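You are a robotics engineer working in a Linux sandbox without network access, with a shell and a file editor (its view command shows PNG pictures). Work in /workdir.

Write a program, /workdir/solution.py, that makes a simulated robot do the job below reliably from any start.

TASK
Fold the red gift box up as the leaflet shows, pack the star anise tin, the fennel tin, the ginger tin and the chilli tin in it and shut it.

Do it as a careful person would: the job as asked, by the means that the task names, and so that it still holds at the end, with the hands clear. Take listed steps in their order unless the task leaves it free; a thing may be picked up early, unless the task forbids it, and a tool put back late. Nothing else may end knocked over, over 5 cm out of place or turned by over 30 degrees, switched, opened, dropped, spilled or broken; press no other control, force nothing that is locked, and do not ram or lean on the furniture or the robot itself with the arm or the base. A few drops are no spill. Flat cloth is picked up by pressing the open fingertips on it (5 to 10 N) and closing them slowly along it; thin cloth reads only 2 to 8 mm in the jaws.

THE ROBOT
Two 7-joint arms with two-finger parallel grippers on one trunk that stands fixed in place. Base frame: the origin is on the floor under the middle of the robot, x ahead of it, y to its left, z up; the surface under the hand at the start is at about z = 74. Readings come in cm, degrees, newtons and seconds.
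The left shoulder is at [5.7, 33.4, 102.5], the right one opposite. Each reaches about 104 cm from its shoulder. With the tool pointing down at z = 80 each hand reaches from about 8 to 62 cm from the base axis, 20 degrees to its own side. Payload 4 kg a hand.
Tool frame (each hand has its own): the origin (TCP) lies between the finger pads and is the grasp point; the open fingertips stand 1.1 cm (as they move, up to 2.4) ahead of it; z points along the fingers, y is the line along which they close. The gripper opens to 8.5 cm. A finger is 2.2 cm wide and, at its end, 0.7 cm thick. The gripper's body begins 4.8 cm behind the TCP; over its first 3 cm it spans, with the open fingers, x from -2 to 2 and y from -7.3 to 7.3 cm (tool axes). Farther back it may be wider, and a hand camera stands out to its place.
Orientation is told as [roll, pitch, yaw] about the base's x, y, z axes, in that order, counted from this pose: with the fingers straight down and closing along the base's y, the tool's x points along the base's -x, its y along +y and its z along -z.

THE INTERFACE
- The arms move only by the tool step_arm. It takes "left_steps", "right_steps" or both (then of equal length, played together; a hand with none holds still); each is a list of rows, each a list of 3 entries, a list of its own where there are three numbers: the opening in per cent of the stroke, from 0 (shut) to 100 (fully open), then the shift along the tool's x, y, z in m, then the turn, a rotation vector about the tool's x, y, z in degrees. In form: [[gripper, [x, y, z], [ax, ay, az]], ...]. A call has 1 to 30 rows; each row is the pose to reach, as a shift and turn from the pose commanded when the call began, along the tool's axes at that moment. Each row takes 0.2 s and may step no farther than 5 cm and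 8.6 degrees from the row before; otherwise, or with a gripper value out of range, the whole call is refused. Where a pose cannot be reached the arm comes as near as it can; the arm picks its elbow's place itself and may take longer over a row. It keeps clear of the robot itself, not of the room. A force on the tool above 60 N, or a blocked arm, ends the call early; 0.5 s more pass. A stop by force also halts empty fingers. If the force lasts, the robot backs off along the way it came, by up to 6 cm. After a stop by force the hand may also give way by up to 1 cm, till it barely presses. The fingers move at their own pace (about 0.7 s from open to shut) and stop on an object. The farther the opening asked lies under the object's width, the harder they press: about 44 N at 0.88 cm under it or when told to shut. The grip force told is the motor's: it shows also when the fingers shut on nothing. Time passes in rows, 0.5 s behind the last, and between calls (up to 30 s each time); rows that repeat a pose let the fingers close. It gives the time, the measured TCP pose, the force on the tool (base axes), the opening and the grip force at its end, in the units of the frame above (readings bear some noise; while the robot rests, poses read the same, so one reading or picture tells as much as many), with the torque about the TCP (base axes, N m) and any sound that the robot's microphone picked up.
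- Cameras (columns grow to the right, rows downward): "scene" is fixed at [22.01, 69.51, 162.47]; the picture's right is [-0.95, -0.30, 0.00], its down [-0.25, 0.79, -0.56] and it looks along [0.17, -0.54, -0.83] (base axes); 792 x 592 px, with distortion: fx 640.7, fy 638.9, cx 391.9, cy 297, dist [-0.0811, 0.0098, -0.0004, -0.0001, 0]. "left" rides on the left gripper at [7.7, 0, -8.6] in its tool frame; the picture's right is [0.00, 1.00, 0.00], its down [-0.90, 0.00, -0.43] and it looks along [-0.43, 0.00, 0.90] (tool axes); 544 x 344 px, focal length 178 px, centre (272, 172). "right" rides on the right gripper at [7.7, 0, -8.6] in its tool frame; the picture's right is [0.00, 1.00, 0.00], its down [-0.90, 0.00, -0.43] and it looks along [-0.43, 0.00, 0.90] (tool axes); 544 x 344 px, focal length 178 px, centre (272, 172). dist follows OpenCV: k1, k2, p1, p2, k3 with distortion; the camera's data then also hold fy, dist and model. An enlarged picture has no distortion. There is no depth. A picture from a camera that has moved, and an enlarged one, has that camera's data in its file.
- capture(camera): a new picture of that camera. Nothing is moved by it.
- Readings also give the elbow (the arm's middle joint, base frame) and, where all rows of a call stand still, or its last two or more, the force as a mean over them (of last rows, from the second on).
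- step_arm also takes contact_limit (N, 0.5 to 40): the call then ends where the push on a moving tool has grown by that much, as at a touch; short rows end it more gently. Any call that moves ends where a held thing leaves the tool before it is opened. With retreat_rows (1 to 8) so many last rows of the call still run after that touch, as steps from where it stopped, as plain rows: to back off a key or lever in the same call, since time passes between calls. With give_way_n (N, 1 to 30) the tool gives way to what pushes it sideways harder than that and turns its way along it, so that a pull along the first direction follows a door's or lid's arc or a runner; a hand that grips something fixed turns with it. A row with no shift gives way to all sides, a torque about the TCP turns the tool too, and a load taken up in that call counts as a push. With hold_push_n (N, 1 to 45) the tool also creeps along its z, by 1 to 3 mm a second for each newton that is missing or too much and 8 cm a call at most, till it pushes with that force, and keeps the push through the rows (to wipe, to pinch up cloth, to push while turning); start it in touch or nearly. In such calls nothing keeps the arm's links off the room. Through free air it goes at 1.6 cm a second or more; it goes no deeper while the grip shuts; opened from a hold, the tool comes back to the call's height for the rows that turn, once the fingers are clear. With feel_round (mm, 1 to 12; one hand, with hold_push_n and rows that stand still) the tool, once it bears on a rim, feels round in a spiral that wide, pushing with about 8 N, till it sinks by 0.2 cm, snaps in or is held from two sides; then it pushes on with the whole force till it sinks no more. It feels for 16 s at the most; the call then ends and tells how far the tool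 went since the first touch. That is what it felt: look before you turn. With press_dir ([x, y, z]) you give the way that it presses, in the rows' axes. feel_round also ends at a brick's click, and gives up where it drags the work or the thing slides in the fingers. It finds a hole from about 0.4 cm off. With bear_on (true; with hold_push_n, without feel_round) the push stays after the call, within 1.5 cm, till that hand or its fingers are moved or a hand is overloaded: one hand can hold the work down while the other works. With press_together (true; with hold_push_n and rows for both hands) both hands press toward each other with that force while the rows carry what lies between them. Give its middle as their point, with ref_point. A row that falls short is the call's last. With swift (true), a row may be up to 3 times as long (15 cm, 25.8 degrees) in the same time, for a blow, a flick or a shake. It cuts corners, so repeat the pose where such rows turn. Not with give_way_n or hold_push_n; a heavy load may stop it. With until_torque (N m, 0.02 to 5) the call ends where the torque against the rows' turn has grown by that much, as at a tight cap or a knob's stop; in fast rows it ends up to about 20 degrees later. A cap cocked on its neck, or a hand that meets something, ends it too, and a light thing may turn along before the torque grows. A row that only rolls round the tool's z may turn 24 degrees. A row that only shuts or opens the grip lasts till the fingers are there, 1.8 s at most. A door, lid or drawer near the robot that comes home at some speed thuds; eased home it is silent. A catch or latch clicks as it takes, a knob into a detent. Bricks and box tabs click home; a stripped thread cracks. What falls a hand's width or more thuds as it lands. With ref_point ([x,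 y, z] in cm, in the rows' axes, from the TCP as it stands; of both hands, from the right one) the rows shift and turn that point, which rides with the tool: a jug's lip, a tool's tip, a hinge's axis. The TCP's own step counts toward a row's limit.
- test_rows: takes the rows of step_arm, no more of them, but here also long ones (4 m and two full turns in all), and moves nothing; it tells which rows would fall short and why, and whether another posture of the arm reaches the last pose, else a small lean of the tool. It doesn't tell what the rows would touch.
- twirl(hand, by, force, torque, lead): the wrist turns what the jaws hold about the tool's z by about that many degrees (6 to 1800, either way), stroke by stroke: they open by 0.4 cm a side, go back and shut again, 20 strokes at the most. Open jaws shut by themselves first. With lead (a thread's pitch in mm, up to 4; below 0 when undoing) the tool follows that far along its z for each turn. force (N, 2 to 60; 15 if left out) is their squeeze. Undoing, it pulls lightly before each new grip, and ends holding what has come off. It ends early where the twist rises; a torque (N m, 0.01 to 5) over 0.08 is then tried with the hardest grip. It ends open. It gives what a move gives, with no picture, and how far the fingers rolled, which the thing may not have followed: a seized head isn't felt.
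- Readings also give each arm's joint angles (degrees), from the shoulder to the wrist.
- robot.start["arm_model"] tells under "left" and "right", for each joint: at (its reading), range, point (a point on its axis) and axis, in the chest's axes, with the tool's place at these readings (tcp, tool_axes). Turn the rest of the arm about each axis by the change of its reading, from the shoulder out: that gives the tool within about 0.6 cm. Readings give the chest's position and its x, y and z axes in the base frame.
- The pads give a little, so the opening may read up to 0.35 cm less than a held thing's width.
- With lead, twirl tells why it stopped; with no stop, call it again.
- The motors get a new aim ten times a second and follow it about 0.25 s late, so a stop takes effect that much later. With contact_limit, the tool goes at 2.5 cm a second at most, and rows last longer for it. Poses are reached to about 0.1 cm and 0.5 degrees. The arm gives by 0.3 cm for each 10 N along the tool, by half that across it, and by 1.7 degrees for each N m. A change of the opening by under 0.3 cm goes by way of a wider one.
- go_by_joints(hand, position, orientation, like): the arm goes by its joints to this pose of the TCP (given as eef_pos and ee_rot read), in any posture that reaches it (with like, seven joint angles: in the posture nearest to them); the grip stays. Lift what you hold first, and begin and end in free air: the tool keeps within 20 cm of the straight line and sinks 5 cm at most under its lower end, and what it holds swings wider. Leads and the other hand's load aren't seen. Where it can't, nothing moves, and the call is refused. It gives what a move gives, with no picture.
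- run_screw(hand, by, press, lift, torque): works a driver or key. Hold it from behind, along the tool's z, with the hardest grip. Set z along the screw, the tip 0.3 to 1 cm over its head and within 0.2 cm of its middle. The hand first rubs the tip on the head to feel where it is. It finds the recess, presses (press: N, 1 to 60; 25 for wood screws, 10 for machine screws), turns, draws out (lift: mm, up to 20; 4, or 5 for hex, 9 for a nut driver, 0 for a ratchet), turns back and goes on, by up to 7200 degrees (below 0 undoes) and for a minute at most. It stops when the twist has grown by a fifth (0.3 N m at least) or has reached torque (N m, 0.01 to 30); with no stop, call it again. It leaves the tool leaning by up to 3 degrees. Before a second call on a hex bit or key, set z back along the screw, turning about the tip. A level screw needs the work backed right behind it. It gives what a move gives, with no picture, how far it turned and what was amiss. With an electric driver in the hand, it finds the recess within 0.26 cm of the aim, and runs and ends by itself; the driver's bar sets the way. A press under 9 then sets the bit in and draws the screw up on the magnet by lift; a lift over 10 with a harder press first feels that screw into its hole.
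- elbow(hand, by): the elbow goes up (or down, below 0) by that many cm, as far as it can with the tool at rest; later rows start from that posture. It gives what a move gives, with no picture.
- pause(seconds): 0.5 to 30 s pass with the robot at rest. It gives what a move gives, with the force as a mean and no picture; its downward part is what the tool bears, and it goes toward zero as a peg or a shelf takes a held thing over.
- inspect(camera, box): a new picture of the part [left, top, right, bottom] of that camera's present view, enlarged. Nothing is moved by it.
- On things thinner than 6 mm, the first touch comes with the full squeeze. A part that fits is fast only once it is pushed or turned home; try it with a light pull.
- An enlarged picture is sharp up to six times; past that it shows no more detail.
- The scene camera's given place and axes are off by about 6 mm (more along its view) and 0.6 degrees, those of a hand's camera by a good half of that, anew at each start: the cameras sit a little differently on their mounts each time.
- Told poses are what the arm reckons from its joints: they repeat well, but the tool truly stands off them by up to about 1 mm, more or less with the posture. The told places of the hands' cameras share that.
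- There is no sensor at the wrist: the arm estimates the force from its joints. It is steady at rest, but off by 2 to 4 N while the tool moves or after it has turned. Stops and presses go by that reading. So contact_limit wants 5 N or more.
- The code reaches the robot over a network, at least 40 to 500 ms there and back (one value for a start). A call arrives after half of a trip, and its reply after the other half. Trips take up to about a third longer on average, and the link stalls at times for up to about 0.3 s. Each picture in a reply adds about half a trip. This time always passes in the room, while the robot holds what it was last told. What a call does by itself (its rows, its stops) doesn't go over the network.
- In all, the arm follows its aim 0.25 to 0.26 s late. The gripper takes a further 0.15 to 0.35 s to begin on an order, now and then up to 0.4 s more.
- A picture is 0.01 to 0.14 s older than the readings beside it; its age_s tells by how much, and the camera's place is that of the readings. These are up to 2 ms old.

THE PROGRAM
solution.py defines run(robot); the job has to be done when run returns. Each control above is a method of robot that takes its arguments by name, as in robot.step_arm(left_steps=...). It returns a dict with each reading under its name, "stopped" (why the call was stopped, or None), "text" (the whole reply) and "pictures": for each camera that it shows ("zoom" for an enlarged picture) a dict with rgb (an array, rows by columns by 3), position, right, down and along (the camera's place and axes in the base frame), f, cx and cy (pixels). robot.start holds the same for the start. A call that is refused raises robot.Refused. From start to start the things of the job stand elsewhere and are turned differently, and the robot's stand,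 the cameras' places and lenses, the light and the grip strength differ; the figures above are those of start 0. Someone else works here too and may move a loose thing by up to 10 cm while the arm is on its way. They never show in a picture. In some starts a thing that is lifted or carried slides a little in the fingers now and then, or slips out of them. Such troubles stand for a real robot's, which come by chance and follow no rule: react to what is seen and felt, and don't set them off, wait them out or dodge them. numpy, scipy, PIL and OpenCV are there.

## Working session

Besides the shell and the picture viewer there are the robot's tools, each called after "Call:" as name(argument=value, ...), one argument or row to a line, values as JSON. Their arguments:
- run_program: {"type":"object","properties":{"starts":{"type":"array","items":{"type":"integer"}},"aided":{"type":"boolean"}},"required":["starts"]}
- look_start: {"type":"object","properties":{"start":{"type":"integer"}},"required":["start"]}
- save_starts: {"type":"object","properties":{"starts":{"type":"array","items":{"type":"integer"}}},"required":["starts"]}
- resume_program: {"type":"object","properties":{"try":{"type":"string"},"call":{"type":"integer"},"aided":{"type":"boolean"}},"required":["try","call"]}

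Start 0 reads:
time_s: 0.0
left_eef_pos: [46.33, 28.5, 103.04]
left_ee_rot: [0.1, -0.1, 0.1]
left_force: [0.0, 0.0, 0.0]
left_ft_torque: [0.0, 0.0, 0.0]
left_grip_width: 8.51
left_grip_force: 0.1
left_joint angles: [-39.7, 30.7, -72.8, 91.1, 29.8, 80.3, 144.0]
left_elbow: [21.48, 47.2, 139.0]
right_eef_pos: [44.94, -9.47, 108.21]
right_ee_rot: [0.0, 0.0, 0.1]
right_force: [0.0, 0.0, 0.0]
right_ft_torque: [0.0, 0.0, 0.0]
right_grip_width: 8.51
right_grip_force: 0.1
right_joint angles: [13.8, 22.0, -26.5, 74.9, 9.6, 85.3, 140.7]
right_elbow: [21.21, -29.89, 141.59]
chest position: [0.0, -0.01, 102.47]
chest axes: [[1.0, 0.0004, 0.0], [-0.0004, 1.0, 0.0], [0.0, 0.0, 1.0]]
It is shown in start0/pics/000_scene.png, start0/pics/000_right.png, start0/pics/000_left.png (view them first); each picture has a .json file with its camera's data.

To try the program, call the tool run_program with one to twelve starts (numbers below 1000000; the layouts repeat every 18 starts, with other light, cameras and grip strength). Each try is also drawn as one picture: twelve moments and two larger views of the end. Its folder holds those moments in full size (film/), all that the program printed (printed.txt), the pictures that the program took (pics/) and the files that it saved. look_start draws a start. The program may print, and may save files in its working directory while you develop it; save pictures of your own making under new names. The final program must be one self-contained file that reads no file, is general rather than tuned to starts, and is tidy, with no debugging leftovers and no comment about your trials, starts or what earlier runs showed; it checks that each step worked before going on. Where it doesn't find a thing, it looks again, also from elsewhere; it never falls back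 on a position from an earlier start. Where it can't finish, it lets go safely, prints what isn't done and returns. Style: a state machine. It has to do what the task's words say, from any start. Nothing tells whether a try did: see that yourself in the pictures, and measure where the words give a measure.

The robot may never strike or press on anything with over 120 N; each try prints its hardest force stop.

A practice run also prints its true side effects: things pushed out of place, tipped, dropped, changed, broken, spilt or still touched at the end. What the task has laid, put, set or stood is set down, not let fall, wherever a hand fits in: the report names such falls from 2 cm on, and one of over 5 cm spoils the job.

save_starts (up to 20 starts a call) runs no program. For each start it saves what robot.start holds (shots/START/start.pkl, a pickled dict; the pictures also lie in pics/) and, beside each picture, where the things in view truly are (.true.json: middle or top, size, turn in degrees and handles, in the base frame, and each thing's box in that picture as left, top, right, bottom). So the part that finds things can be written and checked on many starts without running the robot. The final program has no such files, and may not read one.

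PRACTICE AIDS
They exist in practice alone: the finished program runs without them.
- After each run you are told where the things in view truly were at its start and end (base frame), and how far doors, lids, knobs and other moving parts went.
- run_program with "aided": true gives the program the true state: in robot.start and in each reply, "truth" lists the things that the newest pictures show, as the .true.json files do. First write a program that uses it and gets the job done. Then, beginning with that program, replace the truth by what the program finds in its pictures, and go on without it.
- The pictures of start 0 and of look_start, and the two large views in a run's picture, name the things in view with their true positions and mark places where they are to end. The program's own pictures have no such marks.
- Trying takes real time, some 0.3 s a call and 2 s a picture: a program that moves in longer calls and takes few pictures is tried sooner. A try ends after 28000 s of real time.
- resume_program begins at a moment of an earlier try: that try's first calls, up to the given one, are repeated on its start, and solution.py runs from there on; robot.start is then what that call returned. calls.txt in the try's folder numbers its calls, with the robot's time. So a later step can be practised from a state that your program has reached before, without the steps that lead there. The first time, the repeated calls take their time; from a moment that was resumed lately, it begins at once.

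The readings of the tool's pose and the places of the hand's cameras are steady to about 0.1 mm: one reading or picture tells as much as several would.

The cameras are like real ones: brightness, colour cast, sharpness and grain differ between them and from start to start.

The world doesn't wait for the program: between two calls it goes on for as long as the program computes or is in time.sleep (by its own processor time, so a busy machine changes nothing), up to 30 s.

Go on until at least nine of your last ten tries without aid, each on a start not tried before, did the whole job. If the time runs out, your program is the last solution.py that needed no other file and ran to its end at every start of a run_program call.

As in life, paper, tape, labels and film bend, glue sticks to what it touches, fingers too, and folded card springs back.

```bash
cd /workdir; ls -laR . | head -50; cat start0/pics/*.json; nproc; free -g; python3 -V
```

```text
.:
total 16
drwxr-xr-x  4 agent agent 4096 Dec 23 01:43 .
drwxr-xr-x 22 root  root  4096 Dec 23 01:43 ..
drwxr-xr-x  2 agent agent 4096 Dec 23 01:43 pics
drwxr-xr-x  3 agent agent 4096 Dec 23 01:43 start0

./pics:
total 8
drwxr-xr-x 2 agent agent 4096 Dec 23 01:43 .
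drwxr-xr-x 4 agent agent 4096 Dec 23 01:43 ..

./start0:
total 12
drwxr-xr-x 3 agent agent 4096 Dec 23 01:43 .
drwxr-xr-x 4 agent agent 4096 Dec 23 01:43 ..
drwxr-xr-x 2 agent agent 4096 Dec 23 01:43 pics

./start0/pics:
total 1172
drwxr-xr-x 2 agent agent   4096 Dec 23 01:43 .
drwxr-xr-x 3 agent agent   4096 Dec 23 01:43 ..
-rw-r--r-- 1 agent agent    190 Jan  1  1970 000_left.json
-rw-r--r-- 1 agent agent 258791 Jan  1  1970 000_left.png
-rw-r--r-- 1 agent agent    190 Jan  1  1970 000_right.json
-rw-r--r-- 1 agent agent 309298 Jan  1  1970 000_right.png
-rw-r--r-- 1 agent agent    277 Jan  1  1970 000_scene.json
-rw-r--r-- 1 agent agent 602930 Jan  1  1970 000_scene.png
{"position": [38.64, 28.52, 111.57], "right": [-0.0026, 1.0, 0.001], "down": [0.9021, 0.002, 0.4316], "along": [0.4316, 0.0021, -0.9021], "f": 178.2, "cx": 272.0, "cy": 172.0, "age_s": 0.09}{"position": [37.18, -9.43, 116.87], "right": [-0.0032, 1.0, 0.0], "down": [0.9028, 0.0029, 0.4302], "along": [0.4302, 0.0014, -0.9028], "f": 178.2, "cx": 272.0, "cy": 172.0, "age_s": 0.104}{"position": [22.01, 69.51, 162.47], "right": [-0.9532, -0.3025, 0.0], "down": [-0.2499, 0.7876, -0.5632], "along": [0.1704, -0.5369, -0.8263], "f": 640.7, "cx": 391.9, "cy": 297.0, "fy": 638.9, "dist": [-0.0811, 0.0098, -0.0004, -0.0001, 0], "model": "radial", "age_s": 0.089}2
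               total        used        free      shared  buff/cache   available
Mem:               3           0           3           0           0           3
Swap:              0           0           0
Python 3.13.15
```

View /workdir/start0/pics/000_scene.png

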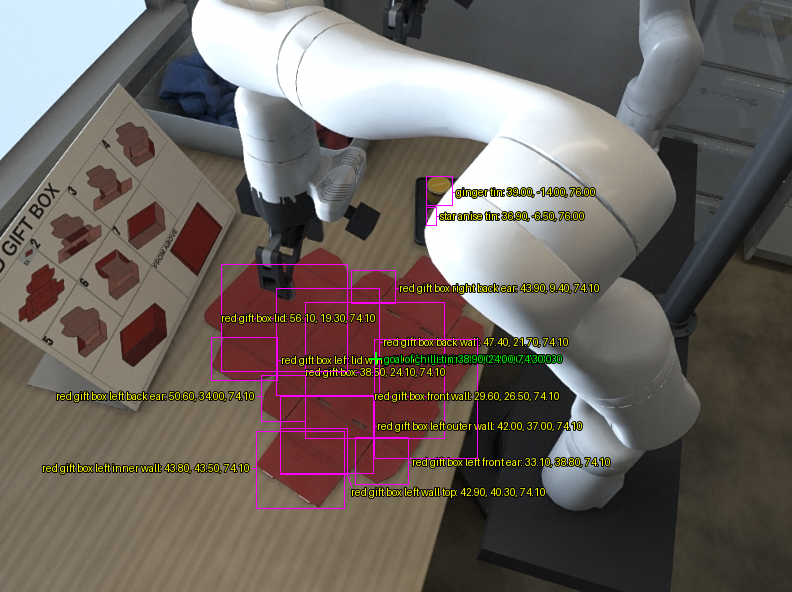

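View /workdir/start0/pics/000_right.png

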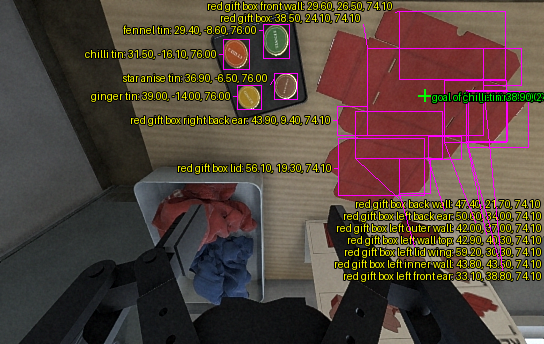

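View /workdir/start0/pics/000_left.png

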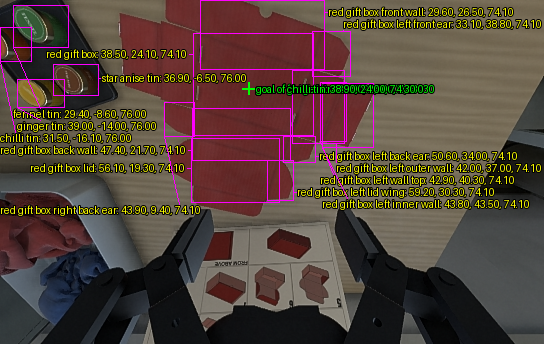

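Call:
save_starts(
  starts=[0,1,2,3,4,5,6,7,8,9,10,11,12,13,14,15,16,17],
)

```text
shots/0: start.pkl, pics/000_scene.true.json, pics/000_right.true.json, pics/000_left.true.json
shots/1: start.pkl, pics/000_scene.true.json, pics/000_right.true.json, pics/000_left.true.json
shots/2: start.pkl, pics/000_scene.true.json, pics/000_right.true.json, pics/000_left.true.json
shots/3: start.pkl, pics/000_scene.true.json, pics/000_right.true.json, pics/000_left.true.json
shots/4: start.pkl, pics/000_scene.true.json, pics/000_right.true.json, pics/000_left.true.json
shots/5: start.pkl, pics/000_scene.true.json, pics/000_right.true.json, pics/000_left.true.json
shots/6: start.pkl, pics/000_scene.true.json, pics/000_right.true.json, pics/000_left.true.json
shots/7: start.pkl, pics/000_scene.true.json, pics/000_right.true.json, pics/000_left.true.json
shots/8: start.pkl, pics/000_scene.true.json, pics/000_right.true.json, pics/000_left.true.json
shots/9: start.pkl, pics/000_scene.true.json, pics/000_right.true.json, pics/000_left.true.json
shots/10: start.pkl, pics/000_scene.true.json, pics/000_right.true.json, pics/000_left.true.json
shots/11: start.pkl, pics/000_scene.true.json, pics/000_right.true.json, pics/000_left.true.json
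shots/12: start.pkl, pics/000_scene.true.json, pics/000_right.true.json, pics/000_left.true.json
shots/13: start.pkl, pics/000_scene.true.json, pics/000_right.true.json, pics/000_left.true.json
shots/14: start.pkl, pics/000_scene.true.json, pics/000_right.true.json, pics/000_left.true.json
shots/15: start.pkl, pics/000_scene.true.json, pics/000_right.true.json, pics/000_left.true.json
shots/16: start.pkl, pics/000_scene.true.json, pics/000_right.true.json, pics/000_left.true.json
shots/17: start.pkl, pics/000_scene.true.json, pics/000_right.true.json, pics/000_left.true.json
```

```bash
cd /workdir; ls shots/0 shots/0/pics; for c in scene right left; do python3 -c "
import json,sys
d=json.load(open('shots/0/pics/000_$c.true.json'))
if isinstance(d,dict):
  for k,v in d.items():
    if isinstance(v,list):
      print(k)
      for x in v: print('  ',x)
    else: print(k,v)
else:
  for x in d: print(x)
"; echo; done; python3 -c "
import pickle
d=pickle.load(open('shots/0/start.pkl','rb'))
for k,v in d.items():
    if k=='pictures':
        for c,p in v.items(): print(c,{a:(b if a!='rgb' else b.shape) for a,b in p.items()})
    else: print(k,repr(v))
"; pip list 2>/dev/null
```

```text
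shots/0:
pics
start.pkl

shots/0/pics:
000_left.json
000_left.png
000_left.true.json
000_right.json
000_right.png
000_right.true.json
000_scene.json
000_scene.png
000_scene.true.json
time_s 0.0
things
   {'name': 'red gift box', 'centre': [38.5, 24.1, 74.1], 'size': [20.6, 12.3, 0.3], 'yaw': -105.0, 'tilt': 0, 'foot_top_z': [74.0, 74.3], 'box': [305, 302, 444, 438]}
   {'name': 'star anise tin', 'centre': [36.9, -6.5, 76.0], 'size': [4.6, 4.6, 3.2], 'yaw': -14.0, 'tilt': 0, 'foot_top_z': [74.4, 77.6], 'box': [426, 207, 436, 225]}
   {'name': 'red gift box inside', 'top': [38.9, 24.0, 74.3], 'size': [16.2, 9.6], 'yaw': -105.0}
   {'name': 'fennel tin', 'centre': [29.4, -8.6, 76.0], 'size': [4.6, 4.6, 3.2], 'yaw': 11.0, 'tilt': 0, 'foot_top_z': [74.4, 77.6]}
   {'name': 'ginger tin', 'centre': [39.0, -14.0, 76.0], 'size': [4.6, 4.6, 3.2], 'yaw': 36.0, 'tilt': 0, 'foot_top_z': [74.4, 77.6], 'box': [426, 176, 452, 205]}
   {'name': 'chilli tin', 'centre': [31.5, -16.1, 76.0], 'size': [4.6, 4.6, 3.2], 'yaw': 61.0, 'tilt': 0, 'foot_top_z': [74.4, 77.6]}
   {'name': 'red gift box back wall', 'centre': [47.4, 21.7, 74.1], 'moves': 'turns', 'axis': [-0.26, -0.96, 0.0], 'pivot': [44.4, 22.5, 74.1], 'now': -0.0, 'shut_open': [90.0, 0.0], 'box': [276, 288, 379, 395]}
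   {'name': 'red gift box left back ear', 'centre': [50.6, 34.0, 74.1], 'handles': [[50.8, 36.2, 74.1]], 'moves': 'turns', 'axis': [0.96, -0.26, 0.0], 'pivot': [50.1, 31.3, 74.1], 'now': 0.0, 'shut_open': [90.0, 0.0], 'box': [261, 375, 305, 421]}
   {'name': 'red gift box left outer wall', 'centre': [42.0, 37.0, 74.1], 'moves': 'turns', 'axis': [0.96, -0.26, 0.0], 'pivot': [41.2, 34.1, 74.1], 'now': 0.0, 'shut_open': [90.0, 0.0], 'box': [280, 396, 373, 473]}
   {'name': 'red gift box left wall top', 'centre': [42.9, 40.3, 74.1], 'moves': 'turns', 'axis': [0.96, -0.26, 0.0], 'pivot': [42.8, 39.9, 74.1], 'now': 0.0, 'shut_open': [90.0, 0.0], 'box': [280, 428, 347, 474]}
   {'name': 'red gift box left lid wing', 'centre': [59.2, 30.3, 74.1], 'handles': [[61.1, 32.0, 74.1]], 'moves': 'turns', 'axis': [0.96, -0.26, 0.0], 'pivot': [58.4, 28.2, 74.1], 'now': 0.0, 'shut_open': [90.0, 0.0], 'box': [211, 337, 277, 380]}
   {'name': 'red gift box lid', 'centre': [56.1, 19.3, 74.1], 'moves': 'turns', 'axis': [-0.26, -0.96, 0.0], 'pivot': [50.3, 20.9, 74.1], 'now': -0.0, 'shut_open': [90.0, 0.0], 'box': [221, 264, 347, 371]}
   {'name': 'red gift box left inner wall', 'centre': [43.8, 43.5, 74.1], 'handles': [[44.4, 45.6, 74.1]], 'moves': 'turns', 'axis': [0.96, -0.26, 0.0], 'pivot': [43.0, 40.6, 74.1], 'now': 0.0, 'shut_open': [90.0, 0.0], 'box': [256, 431, 344, 508]}
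   {'name': 'red gift box left front ear', 'centre': [33.1, 38.8, 74.1], 'handles': [[34.1, 40.8, 74.1]], 'moves': 'turns', 'axis': [0.96, -0.26, 0.0], 'pivot': [32.2, 36.2, 74.1], 'now': -0.0, 'shut_open': [90.0, 0.0], 'box': [355, 437, 408, 484]}
   {'name': 'red gift box front wall', 'centre': [29.6, 26.5, 74.1], 'moves': 'turns', 'axis': [0.26, 0.96, 0.0], 'pivot': [32.6, 25.7, 74.1], 'now': 0.0, 'shut_open': [90.0, 0.0], 'box': [374, 339, 477, 458]}
   {'name': 'red gift box right back ear', 'centre': [43.9, 9.4, 74.1], 'handles': [[42.9, 7.4, 74.1]], 'moves': 'turns', 'axis': [-0.96, 0.26, 0.0], 'pivot': [44.8, 12.0, 74.1], 'now': 0.0, 'shut_open': [90.0, 0.0], 'box': [351, 270, 395, 303]}

time_s 0.0
things
   {'name': 'red gift box', 'centre': [38.5, 24.1, 74.1], 'size': [20.6, 12.3, 0.3], 'yaw': -105.0, 'tilt': 0, 'foot_top_z': [74.0, 74.3], 'box': [367, 48, 483, 135]}
   {'name': 'star anise tin', 'centre': [36.9, -6.5, 76.0], 'size': [4.6, 4.6, 3.2], 'yaw': -14.0, 'tilt': 0, 'foot_top_z': [74.4, 77.6], 'box': [274, 73, 297, 99]}
   {'name': 'red gift box inside', 'top': [38.9, 24.0, 74.3], 'size': [16.2, 9.6], 'yaw': -105.0}
   {'name': 'fennel tin', 'centre': [29.4, -8.6, 76.0], 'size': [4.6, 4.6, 3.2], 'yaw': 11.0, 'tilt': 0, 'foot_top_z': [74.4, 77.6], 'box': [263, 24, 289, 58]}
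   {'name': 'ginger tin', 'centre': [39.0, -14.0, 76.0], 'size': [4.6, 4.6, 3.2], 'yaw': 36.0, 'tilt': 0, 'foot_top_z': [74.4, 77.6], 'box': [237, 85, 261, 109]}
   {'name': 'chilli tin', 'centre': [31.5, -16.1, 76.0], 'size': [4.6, 4.6, 3.2], 'yaw': 61.0, 'tilt': 0, 'foot_top_z': [74.4, 77.6], 'box': [223, 39, 249, 69]}
   {'name': 'red gift box back wall', 'centre': [47.4, 21.7, 74.1], 'moves': 'turns', 'axis': [-0.26, -0.96, 0.0], 'pivot': [44.4, 22.5, 74.1], 'now': -0.0, 'shut_open': [90.0, 0.0], 'box': [355, 111, 442, 158]}
   {'name': 'red gift box left back ear', 'centre': [50.6, 34.0, 74.1], 'handles': [[50.8, 36.2, 74.1]], 'moves': 'turns', 'axis': [0.96, -0.26, 0.0], 'pivot': [50.1, 31.3, 74.1], 'now': 0.0, 'shut_open': [90.0, 0.0], 'box': [428, 136, 461, 159]}
   {'name': 'red gift box left outer wall', 'centre': [42.0, 37.0, 74.1], 'moves': 'turns', 'axis': [0.96, -0.26, 0.0], 'pivot': [41.2, 34.1, 74.1], 'now': 0.0, 'shut_open': [90.0, 0.0], 'box': [444, 80, 506, 142]}
   {'name': 'red gift box left wall top', 'centre': [42.9, 40.3, 74.1], 'moves': 'turns', 'axis': [0.96, -0.26, 0.0], 'pivot': [42.8, 39.9, 74.1], 'now': 0.0, 'shut_open': [90.0, 0.0], 'box': [466, 90, 507, 141]}
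   {'name': 'red gift box left lid wing', 'centre': [59.2, 30.3, 74.1], 'handles': [[61.1, 32.0, 74.1]], 'moves': 'turns', 'axis': [0.96, -0.26, 0.0], 'pivot': [58.4, 28.2, 74.1], 'now': 0.0, 'shut_open': [90.0, 0.0], 'box': [399, 158, 430, 193]}
   {'name': 'red gift box lid', 'centre': [56.1, 19.3, 74.1], 'moves': 'turns', 'axis': [-0.26, -0.96, 0.0], 'pivot': [50.3, 20.9, 74.1], 'now': -0.0, 'shut_open': [90.0, 0.0], 'box': [338, 138, 424, 195]}
   {'name': 'red gift box left inner wall', 'centre': [43.8, 43.5, 74.1], 'handles': [[44.4, 45.6, 74.1]], 'moves': 'turns', 'axis': [0.96, -0.26, 0.0], 'pivot': [43.0, 40.6, 74.1], 'now': 0.0, 'shut_open': [90.0, 0.0], 'box': [468, 91, 528, 147]}
   {'name': 'red gift box left front ear', 'centre': [33.1, 38.8, 74.1], 'handles': [[34.1, 40.8, 74.1]], 'moves': 'turns', 'axis': [0.96, -0.26, 0.0], 'pivot': [32.2, 36.2, 74.1], 'now': -0.0, 'shut_open': [90.0, 0.0], 'box': [483, 48, 521, 85]}
   {'name': 'red gift box front wall', 'centre': [29.6, 26.5, 74.1], 'moves': 'turns', 'axis': [0.26, 0.96, 0.0], 'pivot': [32.6, 25.7, 74.1], 'now': 0.0, 'shut_open': [90.0, 0.0], 'box': [399, 11, 505, 79]}
   {'name': 'red gift box right back ear', 'centre': [43.9, 9.4, 74.1], 'handles': [[42.9, 7.4, 74.1]], 'moves': 'turns', 'axis': [-0.96, 0.26, 0.0], 'pivot': [44.8, 12.0, 74.1], 'now': 0.0, 'shut_open': [90.0, 0.0], 'box': [337, 106, 367, 135]}

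time_s 0.0
things
   {'name': 'red gift box', 'centre': [38.5, 24.1, 74.1], 'size': [20.6, 12.3, 0.3], 'yaw': -105.0, 'tilt': 0, 'foot_top_z': [74.0, 74.3], 'box': [193, 33, 313, 135]}
   {'name': 'star anise tin', 'centre': [36.9, -6.5, 76.0], 'size': [4.6, 4.6, 3.2], 'yaw': -14.0, 'tilt': 0, 'foot_top_z': [74.4, 77.6], 'box': [53, 64, 98, 95]}
   {'name': 'red gift box inside', 'top': [38.9, 24.0, 74.3], 'size': [16.2, 9.6], 'yaw': -105.0}
   {'name': 'fennel tin', 'centre': [29.4, -8.6, 76.0], 'size': [4.6, 4.6, 3.2], 'yaw': 11.0, 'tilt': 0, 'foot_top_z': [74.4, 77.6], 'box': [13, 5, 68, 47]}
   {'name': 'ginger tin', 'centre': [39.0, -14.0, 76.0], 'size': [4.6, 4.6, 3.2], 'yaw': 36.0, 'tilt': 0, 'foot_top_z': [74.4, 77.6], 'box': [17, 79, 64, 107]}
   {'name': 'chilli tin', 'centre': [31.5, -16.1, 76.0], 'size': [4.6, 4.6, 3.2], 'yaw': 61.0, 'tilt': 0, 'foot_top_z': [74.4, 77.6], 'box': [0, 27, 31, 61]}
   {'name': 'red gift box back wall', 'centre': [47.4, 21.7, 74.1], 'moves': 'turns', 'axis': [-0.26, -0.96, 0.0], 'pivot': [44.4, 22.5, 74.1], 'now': -0.0, 'shut_open': [90.0, 0.0], 'box': [192, 108, 290, 160]}
   {'name': 'red gift box left back ear', 'centre': [50.6, 34.0, 74.1], 'handles': [[50.8, 36.2, 74.1]], 'moves': 'turns', 'axis': [0.96, -0.26, 0.0], 'pivot': [50.1, 31.3, 74.1], 'now': 0.0, 'shut_open': [90.0, 0.0], 'box': [283, 136, 315, 162]}
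   {'name': 'red gift box left outer wall', 'centre': [42.0, 37.0, 74.1], 'moves': 'turns', 'axis': [0.96, -0.26, 0.0], 'pivot': [41.2, 34.1, 74.1], 'now': 0.0, 'shut_open': [90.0, 0.0], 'box': [292, 70, 344, 143]}
   {'name': 'red gift box left wall top', 'centre': [42.9, 40.3, 74.1], 'moves': 'turns', 'axis': [0.96, -0.26, 0.0], 'pivot': [42.8, 39.9, 74.1], 'now': 0.0, 'shut_open': [90.0, 0.0], 'box': [320, 82, 346, 141]}
   {'name': 'red gift box left lid wing', 'centre': [59.2, 30.3, 74.1], 'handles': [[61.1, 32.0, 74.1]], 'moves': 'turns', 'axis': [0.96, -0.26, 0.0], 'pivot': [58.4, 28.2, 74.1], 'now': 0.0, 'shut_open': [90.0, 0.0], 'box': [267, 160, 293, 200]}
   {'name': 'red gift box lid', 'centre': [56.1, 19.3, 74.1], 'moves': 'turns', 'axis': [-0.26, -0.96, 0.0], 'pivot': [50.3, 20.9, 74.1], 'now': -0.0, 'shut_open': [90.0, 0.0], 'box': [191, 138, 279, 202]}
   {'name': 'red gift box left inner wall', 'centre': [43.8, 43.5, 74.1], 'handles': [[44.4, 45.6, 74.1]], 'moves': 'turns', 'axis': [0.96, -0.26, 0.0], 'pivot': [43.0, 40.6, 74.1], 'now': 0.0, 'shut_open': [90.0, 0.0], 'box': [322, 83, 373, 147]}
   {'name': 'red gift box left front ear', 'centre': [33.1, 38.8, 74.1], 'handles': [[34.1, 40.8, 74.1]], 'moves': 'turns', 'axis': [0.96, -0.26, 0.0], 'pivot': [32.2, 36.2, 74.1], 'now': -0.0, 'shut_open': [90.0, 0.0], 'box': [312, 31, 350, 76]}
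   {'name': 'red gift box front wall', 'centre': [29.6, 26.5, 74.1], 'moves': 'turns', 'axis': [0.26, 0.96, 0.0], 'pivot': [32.6, 25.7, 74.1], 'now': 0.0, 'shut_open': [90.0, 0.0], 'box': [200, 0, 324, 69]}
   {'name': 'red gift box right back ear', 'centre': [43.9, 9.4, 74.1], 'handles': [[42.9, 7.4, 74.1]], 'moves': 'turns', 'axis': [-0.96, 0.26, 0.0], 'pivot': [44.8, 12.0, 74.1], 'now': 0.0, 'shut_open': [90.0, 0.0], 'box': [164, 102, 194, 136]}

stopped None
text 'time_s: 0.0\nleft_eef_pos: [46.33, 28.5, 103.04]\nleft_ee_rot: [0.1, -0.1, 0.1]\nleft_force: [0.0, 0.0, 0.0]\nleft_ft_torque: [0.0, 0.0, 0.0]\nleft_grip_width: 8.51\nleft_grip_force: 0.1\nleft_joint angles: [-39.7, 30.7, -72.8, 91.1, 29.8, 80.3, 144.0]\nleft_elbow: [21.48, 47.2, 139.0]\nright_eef_pos: [44.94, -9.47, 108.21]\nright_ee_rot: [0.0, 0.0, 0.1]\nright_force: [0.0, 0.0, 0.0]\nright_ft_torque: [0.0, 0.0, 0.0]\nright_grip_width: 8.51\nright_grip_force: 0.1\nright_joint angles: [13.8, 22.0, -26.5, 74.9, 9.6, 85.3, 140.7]\nright_elbow: [21.21, -29.89, 141.59]\nchest position: [0.0, -0.01, 102.47]\nchest axes: [[1.0, 0.0004, 0.0], [-0.0004, 1.0, 0.0], [0.0, 0.0, 1.0]]'
time_s 0.0
left_eef_pos [46.33, 28.5, 103.04]
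left_ee_rot [0.1, -0.1, 0.1]
left_force [0.0, 0.0, 0.0]
left_ft_torque [0.0, 0.0, 0.0]
left_grip_width 8.51
left_grip_force 0.1
left_joint angles [-39.7, 30.7, -72.8, 91.1, 29.8, 80.3, 144.0]
left_elbow [21.48, 47.2, 139.0]
right_eef_pos [44.94, -9.47, 108.21]
right_ee_rot [0.0, 0.0, 0.1]
right_force [0.0, 0.0, 0.0]
right_ft_torque [0.0, 0.0, 0.0]
right_grip_width 8.51
right_grip_force 0.1
right_joint angles [13.8, 22.0, -26.5, 74.9, 9.6, 85.3, 140.7]
right_elbow [21.21, -29.89, 141.59]
chest position [0.0, -0.01, 102.47]
chest axes [[1.0, 0.0004, 0.0], [-0.0004, 1.0, 0.0], [0.0, 0.0, 1.0]]
scene {'position': array([ 22.01,  69.51, 162.47]), 'right': array([-0.9532, -0.3025,  0.    ]), 'down': array([-0.2499,  0.7876, -0.5632]), 'along': array([ 0.1704, -0.5369, -0.8263]), 'f': 640.7, 'cx': 391.9, 'cy': 297.0, 'fy': 638.9, 'dist': array([-0.0811,  0.0098, -0.0004, -0.0001,  0.    ]), 'model': 'radial', 'age_s': 0.089, 'rgb': (592, 792, 3)}
right {'position': array([ 37.18,  -9.43, 116.87]), 'right': array([-0.0032,  1.    ,  0.    ]), 'down': array([0.9028, 0.0029, 0.4302]), 'along': array([ 0.4302,  0.0014, -0.9028]), 'f': 178.2, 'cx': 272.0, 'cy': 172.0, 'age_s': 0.104, 'rgb': (344, 544, 3)}
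left {'position': array([ 38.64,  28.52, 111.57]), 'right': array([-0.0026,  1.    ,  0.001 ]), 'down': array([0.9021, 0.002 , 0.4316]), 'along': array([ 0.4316,  0.0021, -0.9021]), 'f': 178.2, 'cx': 272.0, 'cy': 172.0, 'age_s': 0.09, 'rgb': (344, 544, 3)}
arm_model {'left': {'at': [-39.66, 30.74, -72.78, 91.1, 29.78, 80.32, 143.96], 'range': [[-175.0, 175.0], [-126.0, 126.0], [-175.0, 175.0], [2.0, 145.0], [-175.0, 175.0], [-117.0, 117.0], [-175.0, 175.0]], 'point': [[6.0, 33.0, -12.84], [5.66, 33.41, 0.0], [13.53, 40.77, 18.08], [21.52, 47.15, 36.48], [37.87, 34.6, 33.29], [46.31, 28.45, 31.51], [46.32, 28.46, 14.77]], 'axis': [[0.0, 0.0, -1.0], [-0.6382, 0.7699, 0.0], [0.3935, 0.3262, 0.8595], [0.4431, 0.7519, -0.4882], [0.7978, -0.5791, -0.1678], [0.5876, 0.8091, 0.0016], [0.0013, 0.0011, -1.0]], 'slides': [False, False, False, False, False, False, False], 'tcp': [46.34, 28.47, 0.56], 'tool_axes': [[-1.0, -0.0009, -0.0013], [-0.0009, 1.0, 0.0011], [0.0013, 0.0011, -1.0]]}, 'right': {'at': [13.85, 21.96, -26.46, 74.91, 9.61, 85.33, 140.68], 'range': [[-175.0, 175.0], [-126.0, 126.0], [-175.0, 175.0], [2.0, 145.0], [-175.0, 175.0], [-117.0, 117.0], [-175.0, 175.0]], 'point': [[6.0, -33.0, -12.84], [6.13, -33.52, 0.0], [13.92, -32.26, 19.51], [21.17, -29.88, 39.13], [36.82, -16.2, 37.53], [44.97, -9.49, 36.67], [44.95, -9.47, 19.92]], 'axis': [[0.0, 0.0, 1.0], [-0.2393, 0.9709, 0.0], [-0.3631, -0.0895, -0.9274], [-0.6154, 0.7704, 0.1666], [-0.77, -0.6328, 0.0818], [-0.6349, 0.7726, 0.0003], [0.0004, 0.0, 1.0]], 'slides': [False, False, False, False, False, False, False], 'tcp': [44.94, -9.47, 5.72], 'tool_axes': [[-1.0, -0.0017, 0.0004], [-0.0017, 1.0, 0.0], [-0.0004, 0.0, -1.0]]}}
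```

```bash
cd /workdir; cat > summ.py <<'E'
import json,pickle
for s in range(18):
    th={}
    for c in ['scene','right','left']:
        for x in json.load(open(f'shots/{s}/pics/000_{c}.true.json'))['things']:
            th[x['name']]=x
    d=pickle.load(open(f'shots/{s}/start.pkl','rb'))
    b=[v for k,v in th.items() if k.endswith('gift box')]
    print(s,[(x['name'],x['centre'],x['size'],x['yaw']) for x in b], d['left_eef_pos'],d['right_eef_pos'],d['chest position'], d['pictures']['scene']['position'])
    print('    ',[(k,v['centre'],v['size']) for k,v in th.items() if 'box' not in k])
    print('    ',[(k,v) for k,v in th.items() if 'inside' in k], len(th))
E
python3 summ.py
python3 -c "
from PIL import Image
for c,(w,h) in (('scene',(792,592)),('left',(544,344)),('right',(544,344))):
  for part in range(2):
    W=Image.new('RGB',(w*3,h*3))
    for i in range(9):
        W.paste(Image.open(f'shots/{part*9+i}/pics/000_{c}.png'),(i%3*w,i//3*h))
    W.save(f'/tmp/m_{c}{part}.png')
"
```

```text
0 [('red gift box', [38.5, 24.1, 74.1], [20.6, 12.3, 0.3], -105.0)] [46.33, 28.5, 103.04] [44.94, -9.47, 108.21] [0.0, -0.01, 102.47] [ 22.01  69.51 162.47]
     [('star anise tin', [36.9, -6.5, 76.0], [4.6, 4.6, 3.2]), ('fennel tin', [29.4, -8.6, 76.0], [4.6, 4.6, 3.2]), ('ginger tin', [39.0, -14.0, 76.0], [4.6, 4.6, 3.2]), ('chilli tin', [31.5, -16.1, 76.0], [4.6, 4.6, 3.2])]
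     [('red gift box inside', {'name': 'red gift box inside', 'top': [38.9, 24.0, 74.3], 'size': [16.2, 9.6], 'yaw': -105.0})] 16
1 [('red gift box', [44.5, 18.3, 74.1], [20.6, 12.3, 0.3], -59.0)] [53.68, 8.2, 98.37] [46.57, -28.02, 107.07] [0.0, 0.01, 102.48] [ 35.56  78.46 142.51]
     [('star anise tin', [46.5, -30.0, 76.0], [4.6, 4.6, 3.2]), ('fennel tin', [44.0, -22.6, 76.0], [4.6, 4.6, 3.2]), ('ginger tin', [39.1, -32.4, 76.0], [4.6, 4.6, 3.2]), ('chilli tin', [36.6, -25.0, 76.0], [4.6, 4.6, 3.2]), ('spice tray', [41.6, -27.5, 74.6], [16.5, 16.5, 1.2])]
     [('red gift box inside', {'name': 'red gift box inside', 'top': [44.8, 18.5, 74.3], 'size': [16.2, 9.6], 'yaw': -59.0})] 16
2 [('red gift box', [33.5, 16.3, 74.1], [20.6, 12.3, 0.3], -82.0)] [53.6, 8.91, 101.35] [45.6, -29.57, 106.11] [-0.0, -0.01, 102.48] [-51.36 -98.66 181.52]Traceback (most recent call last):
  File "/workdir/summ.py", line 10, in <module>
    print('    ',[(k,v['centre'],v['size']) for k,v in th.items() if 'box' not in k])
                                 ~^^^^^^^^
KeyError: 'size'
```

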